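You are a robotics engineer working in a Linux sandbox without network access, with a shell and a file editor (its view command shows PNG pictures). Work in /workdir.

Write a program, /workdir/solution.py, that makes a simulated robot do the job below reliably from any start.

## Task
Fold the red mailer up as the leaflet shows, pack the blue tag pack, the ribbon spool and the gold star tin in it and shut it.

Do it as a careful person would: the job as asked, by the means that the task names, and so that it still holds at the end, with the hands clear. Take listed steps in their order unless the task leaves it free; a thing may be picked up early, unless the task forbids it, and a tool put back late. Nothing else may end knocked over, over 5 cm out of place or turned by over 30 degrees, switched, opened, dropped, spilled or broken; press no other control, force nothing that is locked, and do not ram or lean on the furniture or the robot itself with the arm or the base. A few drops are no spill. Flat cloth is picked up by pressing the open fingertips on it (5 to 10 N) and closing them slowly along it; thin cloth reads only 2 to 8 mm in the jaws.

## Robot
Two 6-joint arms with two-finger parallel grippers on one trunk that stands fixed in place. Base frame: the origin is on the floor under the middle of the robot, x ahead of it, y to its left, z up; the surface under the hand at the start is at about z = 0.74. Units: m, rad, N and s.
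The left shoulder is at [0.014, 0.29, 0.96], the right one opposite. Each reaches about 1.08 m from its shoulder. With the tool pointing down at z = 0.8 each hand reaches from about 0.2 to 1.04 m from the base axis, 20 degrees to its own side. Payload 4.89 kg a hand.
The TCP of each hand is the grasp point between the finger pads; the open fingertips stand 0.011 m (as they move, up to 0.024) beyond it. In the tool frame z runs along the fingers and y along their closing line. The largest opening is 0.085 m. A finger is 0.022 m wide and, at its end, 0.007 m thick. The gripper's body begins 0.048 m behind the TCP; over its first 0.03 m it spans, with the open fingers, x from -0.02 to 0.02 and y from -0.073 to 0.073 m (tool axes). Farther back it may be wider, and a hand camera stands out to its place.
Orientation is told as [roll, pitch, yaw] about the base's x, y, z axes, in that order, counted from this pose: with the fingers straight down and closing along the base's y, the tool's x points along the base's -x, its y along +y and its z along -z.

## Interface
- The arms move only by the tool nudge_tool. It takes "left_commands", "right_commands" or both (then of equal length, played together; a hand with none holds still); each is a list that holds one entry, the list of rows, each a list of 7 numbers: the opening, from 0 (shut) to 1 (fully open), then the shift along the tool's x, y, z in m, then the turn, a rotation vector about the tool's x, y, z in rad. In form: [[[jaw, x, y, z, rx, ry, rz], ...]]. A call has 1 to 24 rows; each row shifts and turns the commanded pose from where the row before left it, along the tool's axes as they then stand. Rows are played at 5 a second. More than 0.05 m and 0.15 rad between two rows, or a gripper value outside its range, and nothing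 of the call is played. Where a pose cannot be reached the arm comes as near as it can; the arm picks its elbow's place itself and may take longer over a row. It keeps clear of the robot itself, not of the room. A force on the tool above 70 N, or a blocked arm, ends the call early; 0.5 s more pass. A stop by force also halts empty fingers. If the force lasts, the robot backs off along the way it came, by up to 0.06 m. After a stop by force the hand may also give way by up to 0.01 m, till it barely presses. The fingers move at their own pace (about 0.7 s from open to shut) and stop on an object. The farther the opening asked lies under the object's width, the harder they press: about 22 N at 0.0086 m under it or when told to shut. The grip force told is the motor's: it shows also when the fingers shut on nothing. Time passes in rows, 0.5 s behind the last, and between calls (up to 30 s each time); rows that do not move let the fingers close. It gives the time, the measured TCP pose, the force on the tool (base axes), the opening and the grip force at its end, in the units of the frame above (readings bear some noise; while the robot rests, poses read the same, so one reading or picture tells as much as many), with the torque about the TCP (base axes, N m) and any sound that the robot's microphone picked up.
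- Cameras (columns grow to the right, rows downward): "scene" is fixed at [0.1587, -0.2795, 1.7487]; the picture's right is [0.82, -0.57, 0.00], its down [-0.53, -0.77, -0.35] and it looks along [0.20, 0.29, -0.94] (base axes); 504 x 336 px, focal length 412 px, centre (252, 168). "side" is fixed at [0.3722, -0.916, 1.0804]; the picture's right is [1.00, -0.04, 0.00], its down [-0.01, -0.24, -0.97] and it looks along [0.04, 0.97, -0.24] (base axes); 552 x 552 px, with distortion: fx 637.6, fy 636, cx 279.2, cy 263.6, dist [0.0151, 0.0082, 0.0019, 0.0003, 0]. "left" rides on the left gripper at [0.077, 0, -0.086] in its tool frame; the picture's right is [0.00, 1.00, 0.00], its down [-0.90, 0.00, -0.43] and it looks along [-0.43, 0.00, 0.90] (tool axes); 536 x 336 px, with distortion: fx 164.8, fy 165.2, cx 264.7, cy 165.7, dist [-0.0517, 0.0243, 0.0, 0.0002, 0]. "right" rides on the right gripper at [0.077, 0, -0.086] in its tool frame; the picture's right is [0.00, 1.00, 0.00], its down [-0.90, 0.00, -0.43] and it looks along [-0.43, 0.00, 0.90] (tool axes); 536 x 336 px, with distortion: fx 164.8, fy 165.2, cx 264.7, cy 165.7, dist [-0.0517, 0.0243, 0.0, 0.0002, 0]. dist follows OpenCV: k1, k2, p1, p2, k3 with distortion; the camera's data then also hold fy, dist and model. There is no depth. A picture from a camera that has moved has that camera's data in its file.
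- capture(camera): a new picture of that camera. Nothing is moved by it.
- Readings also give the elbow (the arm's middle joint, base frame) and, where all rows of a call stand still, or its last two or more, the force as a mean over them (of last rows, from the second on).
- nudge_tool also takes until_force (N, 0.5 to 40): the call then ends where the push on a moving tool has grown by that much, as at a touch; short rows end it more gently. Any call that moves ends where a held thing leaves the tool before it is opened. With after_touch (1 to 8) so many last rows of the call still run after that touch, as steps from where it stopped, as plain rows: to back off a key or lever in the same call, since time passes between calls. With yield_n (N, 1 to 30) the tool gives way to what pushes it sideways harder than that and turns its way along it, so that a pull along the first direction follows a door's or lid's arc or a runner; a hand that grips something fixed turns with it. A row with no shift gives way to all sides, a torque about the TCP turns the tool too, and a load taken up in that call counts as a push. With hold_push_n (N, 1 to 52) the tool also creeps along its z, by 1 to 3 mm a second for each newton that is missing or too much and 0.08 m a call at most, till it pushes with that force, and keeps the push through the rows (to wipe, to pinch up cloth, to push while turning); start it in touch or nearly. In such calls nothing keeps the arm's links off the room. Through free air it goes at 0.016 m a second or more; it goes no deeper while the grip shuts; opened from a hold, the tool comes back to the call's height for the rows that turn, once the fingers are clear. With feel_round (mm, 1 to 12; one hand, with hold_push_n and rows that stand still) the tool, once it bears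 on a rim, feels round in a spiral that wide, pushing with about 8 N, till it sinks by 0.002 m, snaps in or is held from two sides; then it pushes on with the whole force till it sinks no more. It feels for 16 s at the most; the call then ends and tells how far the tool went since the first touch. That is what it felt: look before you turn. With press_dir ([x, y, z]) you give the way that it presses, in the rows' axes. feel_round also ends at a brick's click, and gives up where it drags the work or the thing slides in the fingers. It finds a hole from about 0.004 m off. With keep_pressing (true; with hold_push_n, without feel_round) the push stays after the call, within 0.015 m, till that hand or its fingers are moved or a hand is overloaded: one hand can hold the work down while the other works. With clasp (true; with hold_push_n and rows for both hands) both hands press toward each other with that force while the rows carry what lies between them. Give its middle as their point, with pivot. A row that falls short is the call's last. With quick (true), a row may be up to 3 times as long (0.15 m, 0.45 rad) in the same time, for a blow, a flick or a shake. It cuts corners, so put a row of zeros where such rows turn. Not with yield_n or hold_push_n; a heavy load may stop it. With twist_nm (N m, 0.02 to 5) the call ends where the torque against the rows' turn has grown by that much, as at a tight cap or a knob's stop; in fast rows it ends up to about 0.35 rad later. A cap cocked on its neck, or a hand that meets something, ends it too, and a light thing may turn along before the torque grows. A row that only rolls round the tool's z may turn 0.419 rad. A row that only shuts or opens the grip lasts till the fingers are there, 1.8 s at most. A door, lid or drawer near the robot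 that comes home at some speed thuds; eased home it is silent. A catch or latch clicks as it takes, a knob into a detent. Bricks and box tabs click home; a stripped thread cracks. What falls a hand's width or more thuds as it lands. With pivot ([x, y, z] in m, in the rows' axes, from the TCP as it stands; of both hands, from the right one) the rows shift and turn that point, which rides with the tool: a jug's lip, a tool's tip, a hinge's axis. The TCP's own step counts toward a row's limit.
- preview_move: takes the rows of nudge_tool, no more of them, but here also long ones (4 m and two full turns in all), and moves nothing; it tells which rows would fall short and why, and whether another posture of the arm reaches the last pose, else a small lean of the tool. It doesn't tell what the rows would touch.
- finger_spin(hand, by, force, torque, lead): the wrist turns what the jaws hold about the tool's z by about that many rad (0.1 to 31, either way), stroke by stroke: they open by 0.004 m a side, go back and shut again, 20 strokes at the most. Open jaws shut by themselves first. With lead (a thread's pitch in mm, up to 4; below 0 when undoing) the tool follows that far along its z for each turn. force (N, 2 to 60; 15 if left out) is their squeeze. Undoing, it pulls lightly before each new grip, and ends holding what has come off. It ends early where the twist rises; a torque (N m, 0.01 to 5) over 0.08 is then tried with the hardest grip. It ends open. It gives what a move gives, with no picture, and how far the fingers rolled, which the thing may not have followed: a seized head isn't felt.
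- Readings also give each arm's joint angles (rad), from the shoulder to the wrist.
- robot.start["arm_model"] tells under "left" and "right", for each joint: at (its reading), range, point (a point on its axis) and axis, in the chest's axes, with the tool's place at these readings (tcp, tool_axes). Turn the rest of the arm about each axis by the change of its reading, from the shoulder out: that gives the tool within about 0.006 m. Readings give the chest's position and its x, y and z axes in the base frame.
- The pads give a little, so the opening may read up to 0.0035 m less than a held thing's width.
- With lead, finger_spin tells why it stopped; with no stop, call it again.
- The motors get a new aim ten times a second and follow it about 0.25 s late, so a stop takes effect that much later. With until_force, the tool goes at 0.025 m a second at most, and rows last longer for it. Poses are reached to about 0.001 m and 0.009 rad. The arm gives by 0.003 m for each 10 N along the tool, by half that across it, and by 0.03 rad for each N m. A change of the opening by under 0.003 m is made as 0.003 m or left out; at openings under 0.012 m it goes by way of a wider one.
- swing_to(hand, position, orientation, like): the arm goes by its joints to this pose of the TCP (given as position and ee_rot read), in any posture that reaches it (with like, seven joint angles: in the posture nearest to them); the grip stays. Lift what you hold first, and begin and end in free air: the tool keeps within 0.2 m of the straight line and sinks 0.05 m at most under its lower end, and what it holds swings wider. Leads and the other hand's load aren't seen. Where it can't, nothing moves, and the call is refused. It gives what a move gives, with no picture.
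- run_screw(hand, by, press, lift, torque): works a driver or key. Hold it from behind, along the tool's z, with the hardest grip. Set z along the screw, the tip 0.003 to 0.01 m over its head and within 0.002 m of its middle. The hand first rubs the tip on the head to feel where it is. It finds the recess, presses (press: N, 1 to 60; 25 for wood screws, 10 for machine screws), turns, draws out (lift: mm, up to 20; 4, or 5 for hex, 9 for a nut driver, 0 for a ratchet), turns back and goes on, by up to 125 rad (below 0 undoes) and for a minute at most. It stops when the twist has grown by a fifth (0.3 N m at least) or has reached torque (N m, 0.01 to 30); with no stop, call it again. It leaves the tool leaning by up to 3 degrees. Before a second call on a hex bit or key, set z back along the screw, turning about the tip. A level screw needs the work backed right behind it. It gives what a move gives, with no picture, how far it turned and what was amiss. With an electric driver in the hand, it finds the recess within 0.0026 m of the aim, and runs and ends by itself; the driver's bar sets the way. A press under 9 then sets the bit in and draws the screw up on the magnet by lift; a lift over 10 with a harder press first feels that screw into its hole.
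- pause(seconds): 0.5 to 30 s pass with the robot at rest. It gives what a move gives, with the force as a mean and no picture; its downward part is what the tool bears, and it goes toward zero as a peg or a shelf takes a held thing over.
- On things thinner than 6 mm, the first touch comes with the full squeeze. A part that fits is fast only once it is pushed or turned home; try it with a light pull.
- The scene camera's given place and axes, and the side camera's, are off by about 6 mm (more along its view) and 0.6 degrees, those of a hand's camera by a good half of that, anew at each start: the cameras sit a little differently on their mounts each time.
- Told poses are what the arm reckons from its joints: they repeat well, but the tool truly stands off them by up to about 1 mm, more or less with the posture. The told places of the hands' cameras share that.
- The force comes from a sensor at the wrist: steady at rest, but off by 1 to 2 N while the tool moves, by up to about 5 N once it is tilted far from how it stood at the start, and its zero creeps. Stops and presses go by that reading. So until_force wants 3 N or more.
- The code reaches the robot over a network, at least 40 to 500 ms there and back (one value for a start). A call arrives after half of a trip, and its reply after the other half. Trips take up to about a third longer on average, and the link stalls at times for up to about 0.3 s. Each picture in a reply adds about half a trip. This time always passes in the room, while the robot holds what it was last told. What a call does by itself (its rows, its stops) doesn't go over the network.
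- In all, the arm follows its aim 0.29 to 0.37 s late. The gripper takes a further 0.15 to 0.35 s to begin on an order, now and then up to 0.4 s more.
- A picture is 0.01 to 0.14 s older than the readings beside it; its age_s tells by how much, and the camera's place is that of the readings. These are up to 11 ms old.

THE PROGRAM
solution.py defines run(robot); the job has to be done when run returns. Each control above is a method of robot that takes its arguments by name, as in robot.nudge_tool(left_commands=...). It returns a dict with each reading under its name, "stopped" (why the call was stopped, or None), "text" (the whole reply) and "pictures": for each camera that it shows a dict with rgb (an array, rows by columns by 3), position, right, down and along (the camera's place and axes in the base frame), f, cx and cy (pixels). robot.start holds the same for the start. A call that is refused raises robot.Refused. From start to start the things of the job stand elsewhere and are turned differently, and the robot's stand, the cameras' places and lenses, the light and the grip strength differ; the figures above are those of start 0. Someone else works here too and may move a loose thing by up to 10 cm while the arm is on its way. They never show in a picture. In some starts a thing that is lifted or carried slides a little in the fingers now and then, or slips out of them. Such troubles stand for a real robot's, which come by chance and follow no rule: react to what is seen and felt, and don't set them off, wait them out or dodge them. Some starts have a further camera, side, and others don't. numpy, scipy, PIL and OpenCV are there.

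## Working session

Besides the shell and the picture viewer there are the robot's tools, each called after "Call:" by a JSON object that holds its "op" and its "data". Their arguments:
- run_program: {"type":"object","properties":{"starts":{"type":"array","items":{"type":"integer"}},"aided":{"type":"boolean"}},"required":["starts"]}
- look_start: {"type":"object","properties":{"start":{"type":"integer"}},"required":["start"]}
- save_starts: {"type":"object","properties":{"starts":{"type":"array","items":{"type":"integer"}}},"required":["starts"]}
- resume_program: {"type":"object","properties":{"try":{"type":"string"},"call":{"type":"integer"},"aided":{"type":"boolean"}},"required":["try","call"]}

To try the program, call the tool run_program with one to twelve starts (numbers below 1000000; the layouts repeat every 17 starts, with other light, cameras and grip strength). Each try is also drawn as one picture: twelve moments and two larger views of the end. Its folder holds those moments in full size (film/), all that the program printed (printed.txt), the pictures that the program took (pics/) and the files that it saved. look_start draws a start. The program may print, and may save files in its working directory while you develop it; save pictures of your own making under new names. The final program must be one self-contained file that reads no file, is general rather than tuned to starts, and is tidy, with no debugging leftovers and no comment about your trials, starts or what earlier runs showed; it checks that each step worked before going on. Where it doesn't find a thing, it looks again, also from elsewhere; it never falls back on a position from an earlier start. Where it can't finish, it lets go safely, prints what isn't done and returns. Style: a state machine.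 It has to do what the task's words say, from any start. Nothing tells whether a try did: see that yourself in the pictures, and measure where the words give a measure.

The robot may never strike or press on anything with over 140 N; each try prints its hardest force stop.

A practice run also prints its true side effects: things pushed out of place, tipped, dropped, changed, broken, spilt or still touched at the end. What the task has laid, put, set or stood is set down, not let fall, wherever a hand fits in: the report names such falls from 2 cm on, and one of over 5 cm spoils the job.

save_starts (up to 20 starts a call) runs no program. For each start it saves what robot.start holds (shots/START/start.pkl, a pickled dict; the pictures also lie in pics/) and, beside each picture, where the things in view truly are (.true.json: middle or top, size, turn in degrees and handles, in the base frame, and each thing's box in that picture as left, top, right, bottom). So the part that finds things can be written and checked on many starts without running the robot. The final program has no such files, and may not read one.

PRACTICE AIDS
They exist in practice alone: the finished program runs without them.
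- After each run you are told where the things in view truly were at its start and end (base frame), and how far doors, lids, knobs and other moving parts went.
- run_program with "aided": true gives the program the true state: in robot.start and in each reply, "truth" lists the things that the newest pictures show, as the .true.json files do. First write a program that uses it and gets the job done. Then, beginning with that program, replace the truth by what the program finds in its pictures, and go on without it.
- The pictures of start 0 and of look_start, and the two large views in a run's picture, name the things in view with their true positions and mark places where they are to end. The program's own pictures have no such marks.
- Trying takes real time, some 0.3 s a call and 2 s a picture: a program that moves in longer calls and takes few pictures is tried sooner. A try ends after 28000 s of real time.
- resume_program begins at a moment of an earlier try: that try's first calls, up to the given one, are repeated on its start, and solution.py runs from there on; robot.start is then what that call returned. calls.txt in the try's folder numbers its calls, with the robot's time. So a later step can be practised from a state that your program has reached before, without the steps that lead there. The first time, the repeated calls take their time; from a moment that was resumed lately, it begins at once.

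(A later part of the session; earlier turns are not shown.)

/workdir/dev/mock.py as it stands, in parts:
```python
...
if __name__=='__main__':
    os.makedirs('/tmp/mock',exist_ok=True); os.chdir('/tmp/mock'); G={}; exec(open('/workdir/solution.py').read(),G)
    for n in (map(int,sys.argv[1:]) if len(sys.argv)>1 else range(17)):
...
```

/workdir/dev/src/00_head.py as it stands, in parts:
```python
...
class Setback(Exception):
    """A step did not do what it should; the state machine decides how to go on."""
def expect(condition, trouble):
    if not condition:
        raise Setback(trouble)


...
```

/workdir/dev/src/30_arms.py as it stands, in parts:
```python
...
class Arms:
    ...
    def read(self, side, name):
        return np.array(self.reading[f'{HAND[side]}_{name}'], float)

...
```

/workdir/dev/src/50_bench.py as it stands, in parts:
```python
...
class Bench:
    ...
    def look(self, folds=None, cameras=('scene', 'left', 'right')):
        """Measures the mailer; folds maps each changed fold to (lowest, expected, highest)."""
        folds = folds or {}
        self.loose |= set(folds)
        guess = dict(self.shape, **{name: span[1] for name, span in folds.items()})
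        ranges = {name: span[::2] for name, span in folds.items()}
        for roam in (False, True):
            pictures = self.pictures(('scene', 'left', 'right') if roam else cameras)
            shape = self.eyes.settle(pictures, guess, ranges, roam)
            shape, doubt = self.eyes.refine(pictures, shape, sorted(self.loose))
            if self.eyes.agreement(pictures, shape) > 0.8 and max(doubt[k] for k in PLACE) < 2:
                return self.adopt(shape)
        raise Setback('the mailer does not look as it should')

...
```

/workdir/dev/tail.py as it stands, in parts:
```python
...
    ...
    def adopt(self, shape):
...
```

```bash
        arms.move(side, [rolling(side, angle, 42, height, forward) for angle, height, forward in (
            (65, 60, 5), (80, 59, 11), (95, 57, 17), (110, 53, 22), (122, 49, 25))])
        arms.move(side, [rolling(side, *pose) for pose in (
            (135, 45, 44), (141, 46, 41), (147, 47, 38), (152, 48, 35), (157, 49, 33),
            (161, 50, 30), (165, 51, 28), (168, 52, 26), (171, 53, 24))])
        arms.move(side, [Pose(vec(side * 90, 20, z), leaning(side, 0, 25), 13.6)
                         for z in (26, 26, 26, 20)])
        arms.clicks = 0
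        arms.press(side, 15, 6)
        for _ in range(3):
            arms.grip(side, 0, 5)
            arms.press(side, 45, 6)
            arms.press(side, 45, 8, gap=17)
            if arms.clicks:
                break
        tip = arms.pose(side).tip
        arms.glide(side, [Pose(tip + 30 * Z, None, 30)])
        arms.glide(side, [Pose(tip + 110 * Z)])
        self.park(side)
        self.look({outer: (30, 90, 95), rim: (0, 90, 95), inner: (20, 90, 130)})
        expect(self.shape[outer] > 80, 'the side wall sprang open')
        locked = {outer, rim, inner, *(ear_name(side, end) for end in WALL)}
        self.shape.update(dict.fromkeys(locked, 90.0))
        self.loose -= locked
        return ('raise_side', RIGHT) if side == LEFT else ('pack', PACK.name)

    def pack(self, name):
        """Picks one good up and sets it down on the mailer's floor."""
        good, arms = GOODS[name], self.arms
        self.clear()
        self.look()
        try:
            side, frame = self.approach(good)
            self.pick(side, good)
        finally:
            arms.frame = frame_of(self.shape)
        self.set_down(side, good, frame)
        if good is PACK:
            self.push_aside(side)
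        arms.glide(side, [Pose(vec(0, -20, 135), leaning(side, 0), 60)])
        self.pictures()
        self.packed.append(name)
        left = [other for other in GOODS if other not in self.packed]
        return ('pack', left[0]) if left else ('fold_wing', LEFT)

    def approach(self, good):
        """Hovers over a good until a close picture shows it right under the fingers."""
        pictures = self.pictures()
        for other in GOODS.values():
            if other.name not in self.packed:
                self.goods[other.name], score = self.eyes.find_good(pictures, other)
                expect(other is not good or score > 0.1, f'the {good.name} is not in sight')
        foot, yaw, _ = self.eyes.fit_good(pictures, good, self.goods[good.name], [BOARD])
        side = None
        for _ in range(4):
            side, heading = self.choose_grasp(good, foot, yaw, side)
            self.arms.glide(side, self.way_to(side, good, foot, heading)[:-1])
            aimed, pictures = foot, self.pictures(('scene', HAND[side]))
            near, score = self.eyes.find_good(pictures, good, foot[:2] - 180, foot[:2] + 180)
            expect(score > 0.1, f'the {good.name} is not in sight')
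            foot, yaw, _ = self.eyes.fit_good(pictures[1:], good, near, [0, BOARD])
            twist = 0 if good.round else wrap(yaw - heading, 180)
            if np.linalg.norm((foot - aimed)[:2]) < 15 and abs(twist) < 15:
                self.arms.frame = turn(Z, heading + twist), foot
                return side, self.arms.frame
        raise Setback(f'the {good.name} does not stay in one place')

    def way_to(self, side, good, foot, heading):
        """From above, to a hover over a good and on to its grip; in the mailer's frame."""
        axes, origin = frame_of(self.shape)
        tool = turn(Z, wrap(heading - self.shape['yaw'])) @ leaning(side, 0, good.lean)
        grip = (foot - origin) @ axes + 6 * Z
        tip = self.arms.pose(side).tip
        return [Pose(vec(*tip[:2], max(tip[2], 130))), Pose(grip + 125 * Z, tool, OPEN),
                Pose(grip + 60 * Z), Pose(grip)]

    def choose_grasp(self, good, foot, yaw, side):
        """The hand and heading that reach a good with most room for the fingers."""
        axes, origin = frame_of(self.shape)

        def awkwardness(heading):
            ends = np.outer((1, -1), turn(Z, heading)[:, 0])
            cost = abs(wrap(heading - self.shape['yaw'])) / 90
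            for name, other in self.goods.items():
                if name != good.name and name not in self.packed:
                    gaps = np.linalg.norm(foot + ends * (good.width / 2 + 16) - other, axis=1)
                    cost += np.maximum(GOODS[name].length / 2 + 10 - gaps, 0).sum()
            outside = np.abs((foot + 70 * ends - origin) @ axes)[:, :2] - (95, 63)
            return cost + np.maximum(20 - outside.max(axis=1), 0).sum()

        headings = self.shape['yaw'] + np.arange(0, 360, 30) if good.round else (yaw, yaw + 180)
        near = RIGHT if (foot - origin) @ axes[:, 0] > 0 else LEFT
        for hand in [side] if side else (near, -near):
            for heading in sorted(headings, key=awkwardness):
                if self.arms.reaches(hand, self.way_to(hand, good, foot, heading)):
                    return hand, heading
        raise Setback(f'the {good.name} is out of reach')

    def pick(self, side, good):
        arms, axes = self.arms, leaning(side, 0, good.lean)
        arms.glide(side, [Pose(vec(0, 0, z), axes, good.width + 18) for z in (50, 26)])
        expect(not arms.move(side, [Pose(vec(0, 0, 6))], step=5, until_force=6),
               f'a finger came down on the {good.name}')
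        arms.grip(side, good.width - 10, 6)
        self.expect_good(side, good)
        arms.glide(side, [Pose(vec(0, 0, 25)), Pose(vec(0, 0, 105))], step=20, laden=True)
        self.expect_good(side, good)

    def expect_good(self, side, good):
        expect(-5 < self.arms.width(side) - good.width < 5, f'the {good.name} is not in the hand')

    def set_down(self, side, good, origin):
        arms, axes = self.arms, leaning(side, 0, good.lean)
        grip = good.spot + 6 * Z

        def above(height):
            return Pose(grip - axes[:, 2] * height / cos(good.lean), axes)

        arms.glide(side, [Pose(vec(side * 215, -40, 110), axes), above(100), above(12)], laden=True)
        self.expect_good(side, good)
        arms.move(side, [above(-5)], step=3, until_force=4, laden=True)
        arms.grip(side, good.width + 6, 5)
        arms.glide(side, [above(28)], step=15)
        if good is not PACK:
            arms.glide(side, [above(100)])

    def push_aside(self, side):
        """Slides the tag pack toward the left wall to make room for the round goods."""
        arms, (x, y, floor) = self.arms, PACK.spot
        reach = PACK.width / 2 + 5
        arms.glide(side, [Pose(vec(x + reach + 8, y, 32), None, 0)] * 4
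                   + [Pose(vec(x + reach + 8, y, floor + 5))])
        arms.move(side, [Pose(vec(PACK_ASIDE + reach, y, floor + 5))], step=6)
        arms.glide(side, [Pose(vec(0, y, 20)), Pose(vec(0, -8, 110))])

    def fold_wing(self, side):
        """Folds a wing of the lid nearly flat, so that it springs back to square."""
        arms, wing = self.arms, part(side, 'wing')
        self.hold(-side, 'astride')
        arms.glide(side, [Pose(vec(side * 210, -30, 140), leaning(side, 68)),
                          Pose(vec(side * 200, 90, 125)), poking_wing(side, 0, 14)])
        arms.move(side, [poking_wing(side, a)
                         for a in (0, 8, 16, 24, 32, *range(45, 151, 15), 160, 168, 174)])
        arms.wait(5)
        arms.glide(side, [poking_wing(side, a) for a in (155, 135, 115, 95, 75)]
                   + [Pose(poking_wing(side, 75).tip + vec(side * 65, -30, 15))])
        self.park(side)
        self.look({wing: (0, 95, 115)})
        expect(self.shape[wing] > 86, 'the wing stands too wide')
        return ('fold_wing', RIGHT) if side == LEFT else ('bend_flap',)

    def bend_flap(self):
        """Bends the flap square by a pinch; its spring has to hold the lid shut later."""
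        side, arms = RIGHT, self.arms
        self.hold(-side, 'rim')
        start = self.shape['flap']

        def at(angle, gap=0, radius=44):
            return pinching(LID_HINGE + vec(side * 20, 0, LID), Y, 90 + angle, radius, side * X, gap)

        over = at(start, 60, 90)
        arms.glide(side, [over._replace(tip=vec(side * 150, 20, 285)), over, at(start, 60)])
        arms.move(side, [at(start, gap) for gap in (42, 25, 8, 0, 0, 0, 0)])
        self.expect_card(side)
        arms.move(side, [at(a) for a in (*np.linspace(start, 88, 7), 88, 88, 88)])
        arms.glide(side, [at(a) for a in (75, 62, 52)] + [at(52, 34)] * 4
                   + [at(46, 34, 95), Pose(vec(side * 170, -30, 270))])
        self.park(side)
        self.look({'flap': (0, 45, 70)})
        expect(self.shape['flap'] > 32, 'the flap did not stay bent')
        return 'shut_lid',

    def shut_lid(self):
        """Lowers the lid with the flap held in, so that it passes inside the front wall."""
        side, arms = RIGHT, self.arms
        if self.attempt:
            self.look({'lid': (0, 0, 92), 'flap': (20, 55, 110)})
        self.hold(-side, 'rim')
        lid = self.shape['lid']
        first = bending_flap(side, lid, 25)
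        arms.glide(side, [Pose(vec(side * 170, -30, 285)),
                          first._replace(tip=vec(*first.tip[:2], 285)), first])
        arms.move(side, [bending_flap(side, lid, a) for a in (40, 55, 70, 80, 90, 99, 107)])
        arms.move(side, [lowering_lid(side, a, 108, 15, 40) for a in range(2, 23, 4) if a > lid]
                  + [Pose(arms.pose(side).tip)] * (lid >= 22))
        jammed = arms.move(side, [lowering_lid(side, *pose) for pose in (
            (28, 110, 20, 39), (34, 112, 25, 38), (40, 114, 30, 37), (46, 115, 35, 36),
            (52, 116, 40, 34), (56, 116, 42, 32), (60, 116, 44, 30), (64, 114, 45, 28),
            (68, 110, 45, 26)) if pose[0] > lid], until_force=14)
        expect(not jammed, 'the lid jams')
        arms.move(side, [pressing_lid(side, a, behind, span) for a, behind, span in (
            (69, 45, (55, 5)), (72, 40, (60, 0)), (76, 35, (60, -5)), (80, 30, (60, -8)),
            (85, 25, (60, -10)))])
        arms.move(side, [pressing_lid(side, a, 25, (60, -10)) for a in range(88, 97, 2)],
                  until_force=15)
        arms.wait(8)
        tip = arms.pose(side).tip
        arms.glide(side, [Pose(tip + 40 * Z), Pose(tip + vec(side * 100, 0, 100))])
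        return 'inspect',

    def inspect(self):
        """With the hands clear, the lid has to stay down."""
        self.clear()
        self.arms.wait(5)
        self.look({'lid': (0, 90, 92), 'flap': (20, 90, 110)})
        return None if self.shape['lid'] > 85 else ('shut_lid',)


def run(robot):
    Job(robot).run()
E
cat > dev/tail.py <<'E'


# ======================================================================= dev only
import pickle, glob, time, os
np.set_printoptions(precision=1, suppress=True, linewidth=250)
SHORT = {'front wall': 'F', 'back wall': 'B', 'lid': 'lid', 'flap': 'tk'}
TRUE = {'front wall': 'front wall', 'back wall': 'back wall', 'lid': 'lid', 'flap': 'tuck flap'}
for _s in ('right', 'left'):
    for _k, _t, _c in (('wing', 'lid wing', 'w'), ('back ear', 'back ear', 'be'), ('front ear', 'front ear', 'fe'),
                       ('outer', 'outer wall', 'o'), ('rim', 'wall top', 't'), ('inner', 'inner wall', 'i')):
        SHORT[f'{_s} {_k}'] = _s[0].upper() + _c; TRUE[f'{_s} {_k}'] = f'{_s} {_t}'
LOG = open('log.txt', 'w', buffering=1)
_print = print
def print(*a): _print(*a); _print(*a, file=LOG)
def log(*a): _print(*a, file=LOG)
class Spy:
    def __init__(s, robot, n=0):
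        s.r, s.n, s.start, s.Refused, s.truth, s.job, s.prev, s.prevg = robot, n, robot.start, robot.Refused, {}, None, {}, {}
        s.note(robot.start)
    def note(s, L): s.truth.update({t['name']: t for t in L.get('truth', [])})
    def true(s):
        d = {k: s.truth['red mailer ' + v]['now'] for k, v in TRUE.items() if 'red mailer ' + v in s.truth}
        if 'red mailer' in s.truth:
            m = s.truth['red mailer']; d.update(x=m['centre'][0] * 1e3, y=m['centre'][1] * 1e3, yaw=m['yaw'])
        return d
    def __getattr__(s, name):
        def f(**kw):
            import sys
            s.n += 1; L = getattr(s.r, name)(**kw); s.note(L)
            if name == 'preview_move': log(f'#{s.n} preview', L['text'][:150].replace('\n', ' ')); return L
            fr = sys._getframe(1); where = []
            while fr and len(where) < 1:
                if isinstance(fr.f_locals.get('self'), Bench): where.append(f'{fr.f_code.co_name}:{fr.f_lineno}')
                fr = fr.f_back
            t = f'#{s.n} {where[0] if where else ""}'
            if name == 'capture':
                if os.path.exists('/workdir/dev/pt.py'): pickle.dump((kw['camera'], s.truth), open(f'truth_{s.n}.pkl', 'wb'))
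                t = None
            else:
                A, o = s.job.arms.frame; t += f" t{L['time']:.0f}"
                for h in ('left', 'right'):
                    if h + '_commands' in kw or name == 'pause':
                        R = Rotation.from_euler('xyz', L[h + '_ee_rot']).as_matrix() @ HANGING; w = L[h + '_grip_width'] * 1e3
                        tip = (np.array(L[h + '_position']) * 1e3 - TABLE + R[:, 2] * overhang(w) - o) @ A
                        F = np.array(L[h + '_contact_force']) @ A
                        t += f" {h[0]}({tip[0]:.1f},{tip[1]:.1f},{tip[2]:.1f})" + (f" F({F[0]:.0f},{F[1]:.0f},{F[2]:.0f})" if np.abs(F).max() > 2 else '') + (f' w{w:.1f}' if w > .4 else '')
                st = L['stopped'] or ''
                t += ' TOUCH' if 'as much as was asked' in st else ' LEFT' if 'held thing left' in st else ' ' + st[:150] if st else ''
                t += ''.join(' !' + l[:200] for l in L['text'].split('\n') if 'hear' in l or 'out of reach' in l)
            d = s.true(); ch = ''
            for k, v in d.items():
                if abs(v - s.prev.get(k, 0)) >= 1.5: ch += f' {SHORT.get(k, k)}={v:.0f}'; s.prev[k] = v
            if s.job and s.job.shape:
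                A, o = frame_of(s.job.shape)
                for g in GOODS:
                    if g in s.truth:
                        c = np.array(s.truth[g]['centre']) * 1e3 - TABLE
                        if np.linalg.norm(c - s.prevg.get(g, c + 9)) > 2:
                            s.prevg[g] = c; q = (c - o) @ A; ch += f" {g.split()[-1]}({q[0]:.0f},{q[1]:.0f},{q[2]:.0f}" + (f" tilt{s.truth[g]['tilt']}" if s.truth[g]['tilt'] else '') + ')'
            if t or ch: log(t or f'#{s.n}', '>>' + ch if ch else '')
            return L
        return f
class DevJob(Job):
    def step(self, state):
        spy = self.arms.robot; self.arms.robot = None; self.visits[state] -= 1
        pickle.dump((state, self.__dict__, spy.truth), open(f'state_{spy.n}.pkl', 'wb'))
        self.arms.robot = spy; self.visits[state] += 1; log(f'=== {state} after call {spy.n}')
        return super().step(state)
    def adopt(self, shape):
        super().adopt(shape); d = self.arms.robot.true()
        log(f'   saw', ' '.join(f"{SHORT.get(k, k)}={shape[k]:.0f}" + (f"({shape[k] - d[k]:+.1f})" if k in d else '') for k in (*PLACE, *sorted(self.loose))), 'agree %.2f' % getattr(self.eyes, 'agreed', 0))
_agreement = Eyes.agreement
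def _agree(self, *a): self.agreed = _agreement(self, *a); return self.agreed
Eyes.agreement = _agree
def run(robot):
    spy = Spy(robot, RESUME[1] if RESUME else 0); state = ('search',)
    if RESUME:
        state, d, spy.truth = pickle.load(open(glob.glob(f'/workdir/runs/{RESUME[0]:03d}_*{RESUME[2]}')[0] + f'/state_{RESUME[1]}.pkl', 'rb'))
        job = DevJob.__new__(DevJob); job.__dict__.update(d); job.arms.robot = spy
    else: job = DevJob(spy)
    spy.job = job
    if STOP:
        step = job.step
        job.step = lambda st: None if st[0] == STOP or ' '.join(map(str, st)) == STOP else step(st)
    if ONCE: job.ATTEMPTS = ONCE
    job.run(state)
E
cat > dev/build.sh <<'E'
#!/bin/bash
# build.sh final | build.sh dev [RESUME] [STOP] [ATTEMPTS]
cd /workdir; cat dev/src/*.py > solution.py
if [ "$1" = dev ]; then echo "RESUME, STOP, ONCE = ${2:-None}, '${3}', ${4:-0}" >> solution.py; cat dev/tail.py >> solution.py; fi
E
chmod +x dev/build.sh
cat > dev/mock2.py <<'E'
# offline reach / arm-arm check of the state machine with perception replaced by truth
import sys; sys.path.insert(0,'/workdir/dev')
from mock import *
import mock as M_
exec(open('/workdir/dev/pt.py').read().split('np.set_print')[0].replace('[0-2]*','*'))
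exec('np.set_print'+open('/workdir/dev/pt.py').read().split('np.set_print')[1])
def expect(c,t): pass
class Mk(Mock):
    def nudge_tool(s,**kw):
        fr=sys._getframe(1); tag=[]
        while fr:
            if isinstance(fr.f_locals.get('self'),Bench) and fr.f_code.co_name not in('run','step'): tag.append(f'{fr.f_code.co_name}:{fr.f_lineno}')
            fr=fr.f_back
        s.tag=' '+'<'.join(tag[:1]+tag[1:][-1:]); return super().nudge_tool(**kw)
    def preview_move(s,**kw):
        h=list(kw)[0].split('_')[0]; p,R,q=s.p[h],s.R[h],s.q[h]; o='left' if h=='right' else 'right'; co=s.A[o].caps(s.q[o],s.j[o])
        for r in kw[h+'_commands'][0]:
            r=np.array(r); p=p+R@r[1:4]; R=R@Rot.from_rotvec(r[4:]).as_matrix(); q,e=s.A[h].ik(p,R,q); c=s.A[h].caps(q,r[0])
            if e>.002 or q[2]>2.74 or selfgap(c)[0]<10 or gap(c,co)[0]<0: return {'text':'would fall short'}
        return {'text':''}
class MJ(Job):
    def pictures(s,cameras=('scene','left','right')): return [None]*len(cameras)
    def look(s,folds=None,cameras=0): s.adopt(dict(s.shape,**{k:v[1] for k,v in (folds or {}).items()}))
def one(n,shift=None,place=None):
    m=Mk(n); j=MJ(m); e=j.eyes; d=m.d
    P=[load(f'/workdir/shots/{n}/pics/000_{c}.png') for c in('scene','left','right')]
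    c=d['red mailer']; sh=flat_blank(c['centre'][0]*1e3,c['centre'][1]*1e3,c['yaw'])
    foot=lambda g:vec(*(vec(*d[g.name]['centre'][:2])*1e3+(shift if shift is not None and j.shape['front wall'] else 0)),8)
    room=e.find_room(P,sh,[vec(*d[g]['centre'])*1e3 for g in GOODS]) if place is None else place
    e.find_blank=lambda *a:sh; e.agreement=lambda *a:1; e.refine=lambda *a,**k:(sh,{'x':0}); e.find_room=lambda *a:room
    e.find_good=lambda p,g,*a:(foot(g),1); e.fit_good=lambda p,g,*a:(foot(g),d[g.name]['yaw']+90,1)
    out=io.StringIO()
    with contextlib.redirect_stdout(out): j.run()
    print(n,room,f'calls {m.n} t {m.t:.0f}',[l for l in out.getvalue().split('\n') if 'setback' in l or 'Not done' in l][:2] or '')
    for l in m.log[:N]: print('    ',l)
    if len(m.log)>N: print('     +',len(m.log)-N)
N=int(os.environ.get('N',6))
if __name__=='__main__':
    from multiprocessing import Pool
    def f(n):
        o=io.StringIO()
        with contextlib.redirect_stdout(o): one(n)
        return o.getvalue()
    with Pool(2) as p: print(''.join(p.map(f,list(map(int,sys.argv[1:])) or range(17),1)),end='')
E
export OMP_NUM_THREADS=1; time N=14 python3 dev/mock2.py 9 2
```

```text
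9 [590. 140. -90.] calls 229 t 543 
     #163 pick:1252<pack:1182 self right 30 elbow
     #215 bend_flap:1313 self right 25 cam-w1
     #216 bend_flap:1314 self right 25 cam-w1
2 [500. 190. -90.] calls 229 t 544 
     #160 approach:1205<pack:1181 self right 19 elbow
     #161 pick:1249<pack:1182 self right 5 elbow
     #162 pick:1250<pack:1182 self right 2 elbow
     #163 pick:1252<pack:1182 self right 1 elbow
     #164 pick:1254<pack:1182 self right 5 elbow
     #215 bend_flap:1313 self right 7 cam-w1
     #216 bend_flap:1314 self right 7 cam-w1
real	0m2.939s
user	0m4.882s
sys	0m0.208s
```

```bash
cd /workdir && wc -l dev/src/*.py | tail -1; export OMP_NUM_THREADS=1; N=40 python3 dev/mock2.py | sed 's/q=\[.*\]//' | awk '/^[0-9]/{printf "\n%s\n",$0;next}{printf "%s;",$0}' | sed 's/  */ /g' | cut -c1-900
```

```text
 1358 total

0 [530. 80. -90.] calls 230 t 548 
 #216 bend_flap:1313 self right 18 cam-fa; #217 bend_flap:1314 self right 24 cam-w1;
1 [590. 120. -90.] calls 229 t 545 
 #215 bend_flap:1313 self right 28 cam-w1; #216 bend_flap:1314 self right 28 cam-w1;
2 [500. 190. -90.] calls 229 t 544 
 #160 approach:1205<pack:1181 self right 19 elbow; #161 pick:1249<pack:1182 self right 5 elbow; #162 pick:1250<pack:1182 self right 2 elbow; #163 pick:1252<pack:1182 self right 1 elbow; #164 pick:1254<pack:1182 self right 5 elbow; #215 bend_flap:1313 self right 7 cam-w1; #216 bend_flap:1314 self right 7 cam-w1;
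3 [590. 120. -90.] calls 229 t 545 
 #160 approach:1205<pack:1181 self right 28 elbow; #161 pick:1249<pack:1182 self right 14 elbow; #162 pick:1250<pack:1182 self right 10 elbow; #163 pick:1252<pack:1182 self right 10 elbow; #164 pick:1254<pack:1182 self right 14 elbow; #215 bend_flap:1313 self right 28 cam-w1; #216 bend_flap:1314 self right 28 cam-w1;
4 [540. 190. -90.] calls 229 t 546 
 #160 approach:1205<pack:1181 self right 23 elbow; #161 pick:1249<pack:1182 self right 7 elbow; #162 pick:1250<pack:1182 self right 2 elbow; #163 pick:1252<pack:1182 self right 3 elbow; #164 pick:1254<pack:1182 self right 8 elbow; #215 bend_flap:1313 self right 13 cam-w1; #216 bend_flap:1314 self right 13 cam-w1;
5 [590. 130. -90.] calls 229 t 543 
 #161 pick:1249<pack:1182 self right 24 elbow; #162 pick:1250<pack:1182 self right 21 elbow; #163 pick:1252<pack:1182 self right 19 elbow; #164 pick:1254<pack:1182 self right 22 elbow; #215 bend_flap:1313 self right 26 cam-w1; #216 bend_flap:1314 self right 26 cam-w1;
6 [590. 130. -90.] calls 229 t 544 
 #215 bend_flap:1313 self right 26 cam-w1; #216 bend_flap:1314 self right 26 cam-w1;
7 [590. 170. -90.] calls 229 t 545 
 #160 approach:1205<pack:1181 self right 23 elbow; #161 pick:1249<pack:1182 self right 9 elbow; #162 pick:1250<pack:1182 self right 6 elbow; #163 pick:1252<pack:1182 self right 5 elbow; #164 pick:1254<pack:1182 self right 8 elbow; #215 bend_flap:1313 self right 22 cam-w1; #216 bend_flap:1314 self right 22 cam-w1;
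8 [600. 140. -90.] calls 229 t 544 
 #215 bend_flap:1313 self right 26 cam-w1; #216 bend_flap:1314 self right 27 cam-w1;
9 [590. 140. -90.] calls 229 t 543 
 #163 pick:1252<pack:1182 self right 30 elbow; #215 bend_flap:1313 self right 25 cam-w1; #216 bend_flap:1314 self right 25 cam-w1;
10 [590. 110. -90.] calls 229 t 547 
 #161 pick:1249<pack:1182 self right 17 elbow; #162 pick:1250<pack:1182 self right 12 elbow; #163 pick:1252<pack:1182 self right 13 elbow; #164 pick:1254<pack:1182 self right 20 elbow; #215 bend_flap:1313 self right 29 cam-w1; #216 bend_flap:1314 self right 29 cam-w1;
11 [590. 120. -90.] calls 229 t 545 
 #215 bend_flap:1313 self right 28 cam-w1; #216 bend_flap:1314 self right 28 cam-w1;
12 [560. 140. -90.] calls 229 t 545 
 #160 approach:1205<pack:1181 self right 30 elbow; #161 pick:1249<pack:1182 self right 15 elbow; #162 pick:1250<pack:1182 self right 10 elbow; #163 pick:1252<pack:1182 self right 11 elbow; #164 pick:1254<pack:1182 self right 16 elbow; #215 bend_flap:1313 self right 21 cam-w1; #216 bend_flap:1314 self right 21 cam-w1;
13 [610. 140. -90.] calls 229 t 541 
 #215 bend_flap:1313 self right 28 cam-w1; #216 bend_flap:1314 self right 28 cam-w1;
14 [580. 220. -90.] calls 229 t 543 
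 #215 bend_flap:1313 self right 15 cam-w1; #216 bend_flap:1314 self right 15 cam-w1;
15 [570. 230. -90.] calls 229 t 543 
 #215 bend_flap:1313 self right 13 cam-w1; #216 bend_flap:1314 self right 13 cam-w1;
16 [710. 80. -95.] calls 229 t 541 
 #4 raise_lid:1007 reach left -855 ; low left -158 w3; self left -22 cam-fa; #7 crease:869<raise_lid:1012 reach left -862 ; self left -20 cam-fa; low left -159 w3; #8 crease:870<raise_lid:1012 reach left -822 ; self left -10 cam-fa; low left -158 w3; #9 crease:878<raise_lid:1012 reach left -840 ; self left -11 cam-fa; low left -158 w3; #10 crease:881<raise_lid:1012 reach left -837 ; self left 5 cam-fa; low left -158 w3; #11 push_up:891<raise_lid:1013 reach left -841 ; self left 1 cam-fa; low left -158 w3; #12 take_edge:897<raise_lid:1013 reach left -841 ; self left 6 cam-fa; low left -158 w3; #14 pin:806<raise_lid:1015 arms -1 cam-fa1; #15 pin:807<raise_lid:1015 arms -1 w3-fa1; #16 raise_lid:1016 reach left -899 ; arms -6 cam-fa2; self left 6 cam-fa; low left -158 w3; #17 slide_to:1042<raise_lid:1018 reach left -607 ; self left 25 w3-ua; #18 raise_lid:1019 reach left -651 ; #22 raise_lid
```

```bash
cd /workdir && dev/build.sh dev None '' 1 && python3 -c "import ast;ast.parse(open('solution.py').read())"
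```

```text
(no output)
```

Call:
{"op": "run_program", "data": {"starts": [9,2], "aided": true}}

```text
start 9: the program crashed; ended at 0 s after 0 calls; force stops 0; side effects: none; picture: runs/039_start9/film.png
truly, at the start (base frame, m): red mailer middle [0.441, 0.099, 0.741], turned -81.0 degrees; blue tag pack middle [0.577, -0.21, 0.756], turned -80.0 degrees; red mailer inside top [0.445, 0.1, 0.743], turned -81.0 degrees; ribbon spool middle [0.399, -0.24, 0.756], turned -80.0 degrees; gold star tin middle [0.488, -0.225, 0.756], turned -80.0 degrees; red mailer back wall middle [0.538, 0.115, 0.741], turned to -0.0 degrees (shut 90.0, open 0.0); red mailer left back ear middle [0.518, 0.231, 0.741], turned to 0.0 degrees (shut 90.0, open 0.0); red mailer lid middle [0.633, 0.131, 0.741], turned to -0.0 degrees (shut 90.0, open 0.0); red mailer left lid wing middle [0.616, 0.239, 0.741], turned to 0.0 degrees (shut 90.0, open 0.0); red mailer left outer wall middle [0.42, 0.227, 0.741], turned to 0.0 degrees (shut 90.0, open 0.0); red mailer right back ear middle [0.556, -0.001, 0.741], turned to 0.0 degrees (shut 90.0, open 0.0); red mailer right lid wing middle [0.651, 0.023, 0.741], turned to 0.0 degrees (shut 90.0, open 0.0); red mailer left wall top middle [0.414, 0.267, 0.741], turned to 0.0 degrees (shut 90.0, open 0.0); goods board middle [0.488, -0.225, 0.744], turned -80.0 degrees; red mailer tuck flap middle [0.725, 0.146, 0.741], turned to -0.0 degrees (shut 90.0, open 0.0); red mailer right outer wall middle [0.463, -0.029, 0.741], turned to 0.0 degrees (shut 90.0, open 0.0)
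truly, at the end (base frame, m): red mailer middle [0.441, 0.099, 0.741], turned -81.0 degrees; blue tag pack middle [0.577, -0.21, 0.756], turned -80.0 degrees; red mailer inside top [0.445, 0.1, 0.743], turned -81.0 degrees; ribbon spool middle [0.399, -0.24, 0.756], turned -80.0 degrees; gold star tin middle [0.488, -0.225, 0.756], turned -80.0 degrees; red mailer back wall middle [0.538, 0.115, 0.741], turned to -0.0 degrees (shut 90.0, open 0.0); red mailer left back ear middle [0.518, 0.231, 0.741], turned to 0.0 degrees (shut 90.0, open 0.0); red mailer lid middle [0.633, 0.131, 0.741], turned to -0.0 degrees (shut 90.0, open 0.0); red mailer left lid wing middle [0.616, 0.239, 0.741], turned to 0.0 degrees (shut 90.0, open 0.0); red mailer left outer wall middle [0.42, 0.227, 0.741], turned to 0.0 degrees (shut 90.0, open 0.0); red mailer right back ear middle [0.556, -0.001, 0.741], turned to 0.0 degrees (shut 90.0, open 0.0); red mailer right lid wing middle [0.651, 0.023, 0.741], turned to 0.0 degrees (shut 90.0, open 0.0); red mailer left wall top middle [0.414, 0.267, 0.741], turned to 0.0 degrees (shut 90.0, open 0.0); goods board middle [0.488, -0.225, 0.744], turned -80.0 degrees; red mailer tuck flap middle [0.725, 0.146, 0.741], turned to -0.0 degrees (shut 90.0, open 0.0); red mailer right outer wall middle [0.463, -0.029, 0.741], turned to 0.0 degrees (shut 90.0, open 0.0)
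truly, parts that move: red mailer back wall turns from 90 (shut) to 0 (open) degrees: -0 at the start, -0 to -0 on the way, -0 at the end; red mailer left back ear turns from 90 (shut) to 0 (open) degrees: 0 at the start, 0 to 0 on the way, 0 at the end; red mailer lid turns from 90 (shut) to 0 (open) degrees: -0 at the start, -0 to -0 on the way, -0 at the end; red mailer left lid wing turns from 90 (shut) to 0 (open) degrees: 0 at the start, 0 to 0 on the way, 0 at the end; red mailer left outer wall turns from 90 (shut) to 0 (open) degrees: 0 at the start, 0 to 0 on the way, 0 at the end; red mailer right back ear turns from 90 (shut) to 0 (open) degrees: 0 at the start, 0 to 0 on the way, 0 at the end; red mailer right lid wing turns from 90 (shut) to 0 (open) degrees: 0 at the start, 0 to 0 on the way, 0 at the end; red mailer left wall top turns from 90 (shut) to 0 (open) degrees: 0 at the start, 0 to 0 on the way, 0 at the end
search
Traceback (most recent call last):
  File "solution.py", line 1445, in run
    job.run(state)
    ~~~~~~~^^^^^^^
  File "solution.py", line 950, in run
    state = self.step(state)
  File "solution.py", line 1425, in step
    pickle.dump((state, self.__dict__, spy.truth), open(f'state_{spy.n}.pkl', 'wb'))
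    ~~~~~~~~~~~^^^^^^^^^^^^^^^^^^^^^^^^^^^^^^^^^^^^^^^^^^^^^^^^^^^^^^^^^^^^^^^^^^^^^
_pickle.PicklingError: Can't pickle <class '<run_path>.Arms'>: import of module '<run_path>' failed

start 2: the program crashed; ended at 0 s after 0 calls; force stops 0; side effects: none; picture: runs/039_start2/film.png
truly, at the start (base frame, m): red mailer middle [0.338, 0.142, 0.741], turned -96.0 degrees; blue tag pack middle [0.492, -0.188, 0.756], turned -92.0 degrees; red mailer inside top [0.342, 0.141, 0.743], turned -96.0 degrees; ribbon spool middle [0.313, -0.181, 0.756], turned -92.0 degrees; gold star tin middle [0.402, -0.184, 0.756], turned -92.0 degrees; mailer leaflet middle [0.798, 0.071, 0.873], turned -94.0 degrees; red mailer tuck flap middle [0.623, 0.112, 0.741], turned to -0.0 degrees (shut 90.0, open 0.0); red mailer left lid wing middle [0.543, 0.23, 0.741], turned to 0.0 degrees (shut 90.0, open 0.0); red mailer lid middle [0.531, 0.121, 0.741], turned to -0.0 degrees (shut 90.0, open 0.0); red mailer right lid wing middle [0.52, 0.013, 0.741], turned to 0.0 degrees (shut 90.0, open 0.0); red mailer left back ear middle [0.446, 0.249, 0.741], turned to 0.0 degrees (shut 90.0, open 0.0); red mailer back wall middle [0.435, 0.131, 0.741], turned to -0.0 degrees (shut 90.0, open 0.0); goods board middle [0.402, -0.184, 0.744], turned -92.0 degrees; red mailer right back ear middle [0.422, 0.015, 0.741], turned to 0.0 degrees (shut 90.0, open 0.0); red mailer left outer wall middle [0.351, 0.271, 0.741], turned to 0.0 degrees (shut 90.0, open 0.0); red mailer left wall top middle [0.355, 0.311, 0.741], turned to 0.0 degrees (shut 90.0, open 0.0)
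truly, at the end (base frame, m): red mailer middle [0.338, 0.142, 0.741], turned -96.0 degrees; blue tag pack middle [0.492, -0.188, 0.756], turned -92.0 degrees; red mailer inside top [0.342, 0.141, 0.743], turned -96.0 degrees; ribbon spool middle [0.313, -0.181, 0.756], turned -92.0 degrees; gold star tin middle [0.402, -0.184, 0.756], turned -92.0 degrees; mailer leaflet middle [0.798, 0.071, 0.873], turned -94.0 degrees; red mailer tuck flap middle [0.623, 0.112, 0.741], turned to -0.0 degrees (shut 90.0, open 0.0); red mailer left lid wing middle [0.543, 0.23, 0.741], turned to 0.0 degrees (shut 90.0, open 0.0); red mailer lid middle [0.531, 0.121, 0.741], turned to -0.0 degrees (shut 90.0, open 0.0); red mailer right lid wing middle [0.52, 0.013, 0.741], turned to 0.0 degrees (shut 90.0, open 0.0); red mailer left back ear middle [0.446, 0.249, 0.741], turned to 0.0 degrees (shut 90.0, open 0.0); red mailer back wall middle [0.435, 0.131, 0.741], turned to -0.0 degrees (shut 90.0, open 0.0); goods board middle [0.402, -0.184, 0.744], turned -92.0 degrees; red mailer right back ear middle [0.422, 0.015, 0.741], turned to 0.0 degrees (shut 90.0, open 0.0); red mailer left outer wall middle [0.351, 0.271, 0.741], turned to 0.0 degrees (shut 90.0, open 0.0); red mailer left wall top middle [0.355, 0.311, 0.741], turned to 0.0 degrees (shut 90.0, open 0.0)
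truly, parts that move: red mailer tuck flap turns from 90 (shut) to 0 (open) degrees: -0 at the start, -0 to -0 on the way, -0 at the end; red mailer left lid wing turns from 90 (shut) to 0 (open) degrees: 0 at the start, 0 to 0 on the way, 0 at the end; red mailer lid turns from 90 (shut) to 0 (open) degrees: -0 at the start, -0 to -0 on the way, -0 at the end; red mailer right lid wing turns from 90 (shut) to 0 (open) degrees: 0 at the start, 0 to 0 on the way, 0 at the end; red mailer left back ear turns from 90 (shut) to 0 (open) degrees: 0 at the start, 0 to 0 on the way, 0 at the end; red mailer back wall turns from 90 (shut) to 0 (open) degrees: -0 at the start, -0 to -0 on the way, -0 at the end; red mailer right back ear turns from 90 (shut) to 0 (open) degrees: 0 at the start, 0 to 0 on the way, 0 at the end; red mailer left outer wall turns from 90 (shut) to 0 (open) degrees: 0 at the start, 0 to 0 on the way, 0 at the end
search
Traceback (most recent call last):
  File "solution.py", line 1445, in run
    job.run(state)
    ~~~~~~~^^^^^^^
  File "solution.py", line 950, in run
    state = self.step(state)
  File "solution.py", line 1425, in step
    pickle.dump((state, self.__dict__, spy.truth), open(f'state_{spy.n}.pkl', 'wb'))
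    ~~~~~~~~~~~^^^^^^^^^^^^^^^^^^^^^^^^^^^^^^^^^^^^^^^^^^^^^^^^^^^^^^^^^^^^^^^^^^^^^
_pickle.PicklingError: Can't pickle <class '<run_path>.Arms'>: import of module '<run_path>' failed
```

```bash
cd /workdir && python3 - <<'E'
f='dev/tail.py'; s=open(f).read()
s=s.replace("""        spy = self.arms.robot; self.arms.robot = None; self.visits[state] -= 1
        pickle.dump((state, self.__dict__, spy.truth), open(f'state_{spy.n}.pkl', 'wb'))
        self.arms.robot = spy; self.visits[state] += 1; log(f'=== {state} after call {spy.n}')""",
"""        spy = self.arms.robot; d = {k: v for k, v in self.__dict__.items() if k not in ('arms', 'eyes', 'step', 'ATTEMPTS')}
        d['visits'] = self.visits - Counter([state])
        a = {k: v for k, v in self.arms.__dict__.items() if k != 'robot'}; a['aim'] = {k: tuple(v) for k, v in a['aim'].items()}
        a['reading'] = {k: v for k, v in a['reading'].items() if k != 'pictures'}
        pickle.dump((state, d, a, self.eyes.mounts, spy.truth), open(f'state_{spy.n}.pkl', 'wb'))
        log(f'=== {state} after call {spy.n}')""")
s=s.replace("""        state, d, spy.truth = pickle""","""        state, d, a, mounts, spy.truth = pickle""")
s=s.replace("""        job = DevJob.__new__(DevJob); job.__dict__.update(d); job.arms.robot = spy""",
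"""        spy.start = dict(a['reading'], **robot.start); job = DevJob(spy); job.__dict__.update(d); job.eyes.mounts = mounts
        job.arms.__dict__.update(a, aim={k: Pose(*v) for k, v in a['aim'].items()})""")
open(f,'w').write(s)
E
cat > dev/smoke.py <<'E'
# runs solution.py against the mock with frozen start pictures and checks switched off: catches plain Python errors
import sys,runpy; sys.path.insert(0,'/workdir/dev')
from mock import *
class Mk(Mock):
    def capture(s,camera): return {'stopped':None,'text':'','truth':s.truth,'pictures':{camera:s.start['pictures'][camera]}}
    def preview_move(s,**kw): return {'text':''}
os.makedirs('/tmp/mock',exist_ok=True); os.chdir('/tmp/mock')
src=open('/workdir/solution.py').read().replace("    if not condition:\n","    if False:\n").replace("raise Setback('the mailer does not look as it should')","self.adopt(guess)").replace("return self.adopt(shape)","return self.adopt(guess)")
open('s.py','w').write(src); runpy.run_path('s.py')['run'](Mk(8))
E
dev/build.sh dev None '' 1 && time python3 dev/smoke.py 2>&1 | tail -12 | tr '\n' ';'
```

```text
roll side left;raise side right;roll side right;pack blue tag pack;pack ribbon spool;pack gold star tin;fold wing left;fold wing right;bend flap;shut lid;inspect;The mailer is folded, packed and shut.;
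real	0m24.076s
user	0m23.740s
sys	0m0.265s
```

Call:
{"op": "run_program", "data": {"starts": [9,2], "aided": true}}

```text
start 9: the program ran to its end; ended at 189 s after 95 calls; force stops 0; side effects: none; picture: runs/040_start9/film.png
truly, at the start (base frame, m): red mailer middle [0.441, 0.099, 0.741], turned -81.0 degrees; blue tag pack middle [0.577, -0.21, 0.756], turned -80.0 degrees; red mailer inside top [0.445, 0.1, 0.743], turned -81.0 degrees; ribbon spool middle [0.399, -0.24, 0.756], turned -80.0 degrees; gold star tin middle [0.488, -0.225, 0.756], turned -80.0 degrees; red mailer back wall middle [0.538, 0.115, 0.741], turned to -0.0 degrees (shut 90.0, open 0.0); red mailer left back ear middle [0.518, 0.231, 0.741], turned to 0.0 degrees (shut 90.0, open 0.0); red mailer lid middle [0.633, 0.131, 0.741], turned to -0.0 degrees (shut 90.0, open 0.0); red mailer left lid wing middle [0.616, 0.239, 0.741], turned to 0.0 degrees (shut 90.0, open 0.0); red mailer left outer wall middle [0.42, 0.227, 0.741], turned to 0.0 degrees (shut 90.0, open 0.0); red mailer right back ear middle [0.556, -0.001, 0.741], turned to 0.0 degrees (shut 90.0, open 0.0); red mailer right lid wing middle [0.651, 0.023, 0.741], turned to 0.0 degrees (shut 90.0, open 0.0); red mailer left wall top middle [0.414, 0.267, 0.741], turned to 0.0 degrees (shut 90.0, open 0.0); goods board middle [0.488, -0.225, 0.744], turned -80.0 degrees; red mailer tuck flap middle [0.725, 0.146, 0.741], turned to -0.0 degrees (shut 90.0, open 0.0); red mailer right outer wall middle [0.463, -0.029, 0.741], turned to 0.0 degrees (shut 90.0, open 0.0)
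truly, at the end (base frame, m): red mailer middle [0.605, 0.155, 0.741], turned -90.0 degrees; blue tag pack middle [0.577, -0.21, 0.756], turned -80.0 degrees; red mailer inside top [0.609, 0.155, 0.743], turned -90.0 degrees; ribbon spool middle [0.399, -0.24, 0.756], turned -80.0 degrees; gold star tin middle [0.488, -0.225, 0.756], turned -80.0 degrees; red mailer left lid wing middle [0.677, 0.264, 0.874], turned to 0.0 degrees (shut 90.0, open 0.0); red mailer right lid wing middle [0.676, 0.045, 0.874], turned to 0.0 degrees (shut 90.0, open 0.0); red mailer left front ear middle [0.522, 0.267, 0.774], turned to -38.9 degrees (shut 90.0, open 0.0); red mailer right front ear middle [0.566, 0.066, 0.78], turned to 90.5 degrees (shut 90.0, open 0.0); red mailer tuck flap middle [0.675, 0.155, 0.966], turned to 16.3 degrees (shut 90.0, open 0.0); red mailer left wall top middle [0.605, 0.325, 0.742], turned to 0.0 degrees (shut 90.0, open 0.0); red mailer right wall top middle [0.604, -0.015, 0.742], turned to 0.6 degrees (shut 90.0, open 0.0); red mailer right inner wall middle [0.604, -0.054, 0.742], turned to 0.1 degrees (shut 90.0, open 0.0); red mailer left inner wall middle [0.605, 0.364, 0.742], turned to -0.0 degrees (shut 90.0, open 0.0); red mailer left outer wall middle [0.605, 0.285, 0.742], turned to 0.0 degrees (shut 90.0, open 0.0); red mailer right outer wall middle [0.604, 0.025, 0.742], turned to 0.0 degrees (shut 90.0, open 0.0)
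truly, parts that move: red mailer back wall turns from 90 (shut) to 0 (open) degrees: -0 at the start, -0 to 161.4 on the way, 85.9 at the end; red mailer left back ear turns from 90 (shut) to 0 (open) degrees: 0 at the start, -74.3 to 0 on the way, -32 at the end; red mailer lid turns from 90 (shut) to 0 (open) degrees: -0 at the start, -0.6 to 9.6 on the way, -0.6 at the end; red mailer left lid wing turns from 90 (shut) to 0 (open) degrees: 0 at the start, 0 to 0 on the way, 0 at the end; red mailer left outer wall turns from 90 (shut) to 0 (open) degrees: 0 at the start, 0 to 0 on the way, 0 at the end; red mailer right back ear turns from 90 (shut) to 0 (open) degrees: 0 at the start, -81.2 to 0 on the way, -39.5 at the end; red mailer right lid wing turns from 90 (shut) to 0 (open) degrees: 0 at the start, 0 to 0.1 on the way, 0 at the end; red mailer left wall top turns from 90 (shut) to 0 (open) degrees: 0 at the start, 0 to 0 on the way, 0 at the end
search
survey
raise lid
set back wall
set front wall
fold ears right
  setback: an ear sticks out
Not done: "fold ears right" and the steps after it.

start 2: the program ran to its end; ended at 216 s after 96 calls; force stops 0; side effects: none; picture: runs/040_start2/film.png
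truly, at the start (base frame, m): red mailer middle [0.338, 0.142, 0.741], turned -96.0 degrees; blue tag pack middle [0.492, -0.188, 0.756], turned -92.0 degrees; red mailer inside top [0.342, 0.141, 0.743], turned -96.0 degrees; ribbon spool middle [0.313, -0.181, 0.756], turned -92.0 degrees; gold star tin middle [0.402, -0.184, 0.756], turned -92.0 degrees; mailer leaflet middle [0.798, 0.071, 0.873], turned -94.0 degrees; red mailer tuck flap middle [0.623, 0.112, 0.741], turned to -0.0 degrees (shut 90.0, open 0.0); red mailer left lid wing middle [0.543, 0.23, 0.741], turned to 0.0 degrees (shut 90.0, open 0.0); red mailer lid middle [0.531, 0.121, 0.741], turned to -0.0 degrees (shut 90.0, open 0.0); red mailer right lid wing middle [0.52, 0.013, 0.741], turned to 0.0 degrees (shut 90.0, open 0.0); red mailer left back ear middle [0.446, 0.249, 0.741], turned to 0.0 degrees (shut 90.0, open 0.0); red mailer back wall middle [0.435, 0.131, 0.741], turned to -0.0 degrees (shut 90.0, open 0.0); goods board middle [0.402, -0.184, 0.744], turned -92.0 degrees; red mailer right back ear middle [0.422, 0.015, 0.741], turned to 0.0 degrees (shut 90.0, open 0.0); red mailer left outer wall middle [0.351, 0.271, 0.741], turned to 0.0 degrees (shut 90.0, open 0.0); red mailer left wall top middle [0.355, 0.311, 0.741], turned to 0.0 degrees (shut 90.0, open 0.0)
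truly, at the end (base frame, m): red mailer middle [0.522, 0.185, 0.741], turned -91.0 degrees; blue tag pack middle [0.492, -0.188, 0.756], turned -92.0 degrees; red mailer inside top [0.526, 0.185, 0.743], turned -91.0 degrees; ribbon spool middle [0.313, -0.181, 0.756], turned -92.0 degrees; gold star tin middle [0.402, -0.184, 0.756], turned -92.0 degrees; red mailer left lid wing middle [0.596, 0.294, 0.874], turned to 0.0 degrees (shut 90.0, open 0.0); red mailer right lid wing middle [0.593, 0.075, 0.874], turned to -0.3 degrees (shut 90.0, open 0.0); red mailer left front ear middle [0.441, 0.298, 0.774], turned to -36.2 degrees (shut 90.0, open 0.0); red mailer right front ear middle [0.482, 0.096, 0.78], turned to 91.6 degrees (shut 90.0, open 0.0); red mailer tuck flap middle [0.592, 0.184, 0.966], turned to 18.3 degrees (shut 90.0, open 0.0); red mailer left wall top middle [0.524, 0.355, 0.742], turned to -0.0 degrees (shut 90.0, open 0.0); red mailer right wall top middle [0.52, 0.015, 0.742], turned to 0.2 degrees (shut 90.0, open 0.0); red mailer left inner wall middle [0.524, 0.394, 0.742], turned to -0.0 degrees (shut 90.0, open 0.0); red mailer right inner wall middle [0.519, -0.024, 0.742], turned to 0.0 degrees (shut 90.0, open 0.0); red mailer left outer wall middle [0.523, 0.315, 0.742], turned to 0.0 degrees (shut 90.0, open 0.0); red mailer right outer wall middle [0.52, 0.055, 0.741], turned to -0.0 degrees (shut 90.0, open 0.0)
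truly, parts that move: red mailer tuck flap turns from 90 (shut) to 0 (open) degrees: -0 at the start, -6.3 to 79.2 on the way, 18.3 at the end; red mailer left lid wing turns from 90 (shut) to 0 (open) degrees: 0 at the start, 0 to 0 on the way, 0 at the end; red mailer lid turns from 90 (shut) to 0 (open) degrees: -0 at the start, -0.3 to 8.4 on the way, -0.3 at the end; red mailer right lid wing turns from 90 (shut) to 0 (open) degrees: 0 at the start, -0.3 to 0.1 on the way, -0.3 at the end; red mailer left back ear turns from 90 (shut) to 0 (open) degrees: 0 at the start, -75.8 to 0 on the way, -35.1 at the end; red mailer back wall turns from 90 (shut) to 0 (open) degrees: -0 at the start, -0 to 161.8 on the way, 85.3 at the end; red mailer right back ear turns from 90 (shut) to 0 (open) degrees: 0 at the start, -81.8 to 0 on the way, -41.5 at the end; red mailer left outer wall turns from 90 (shut) to 0 (open) degrees: 0 at the start, 0 to 0 on the way, 0 at the end
search
survey
raise lid
set back wall
set front wall
fold ears right
  setback: an ear sticks out
Not done: "fold ears right" and the steps after it.
```

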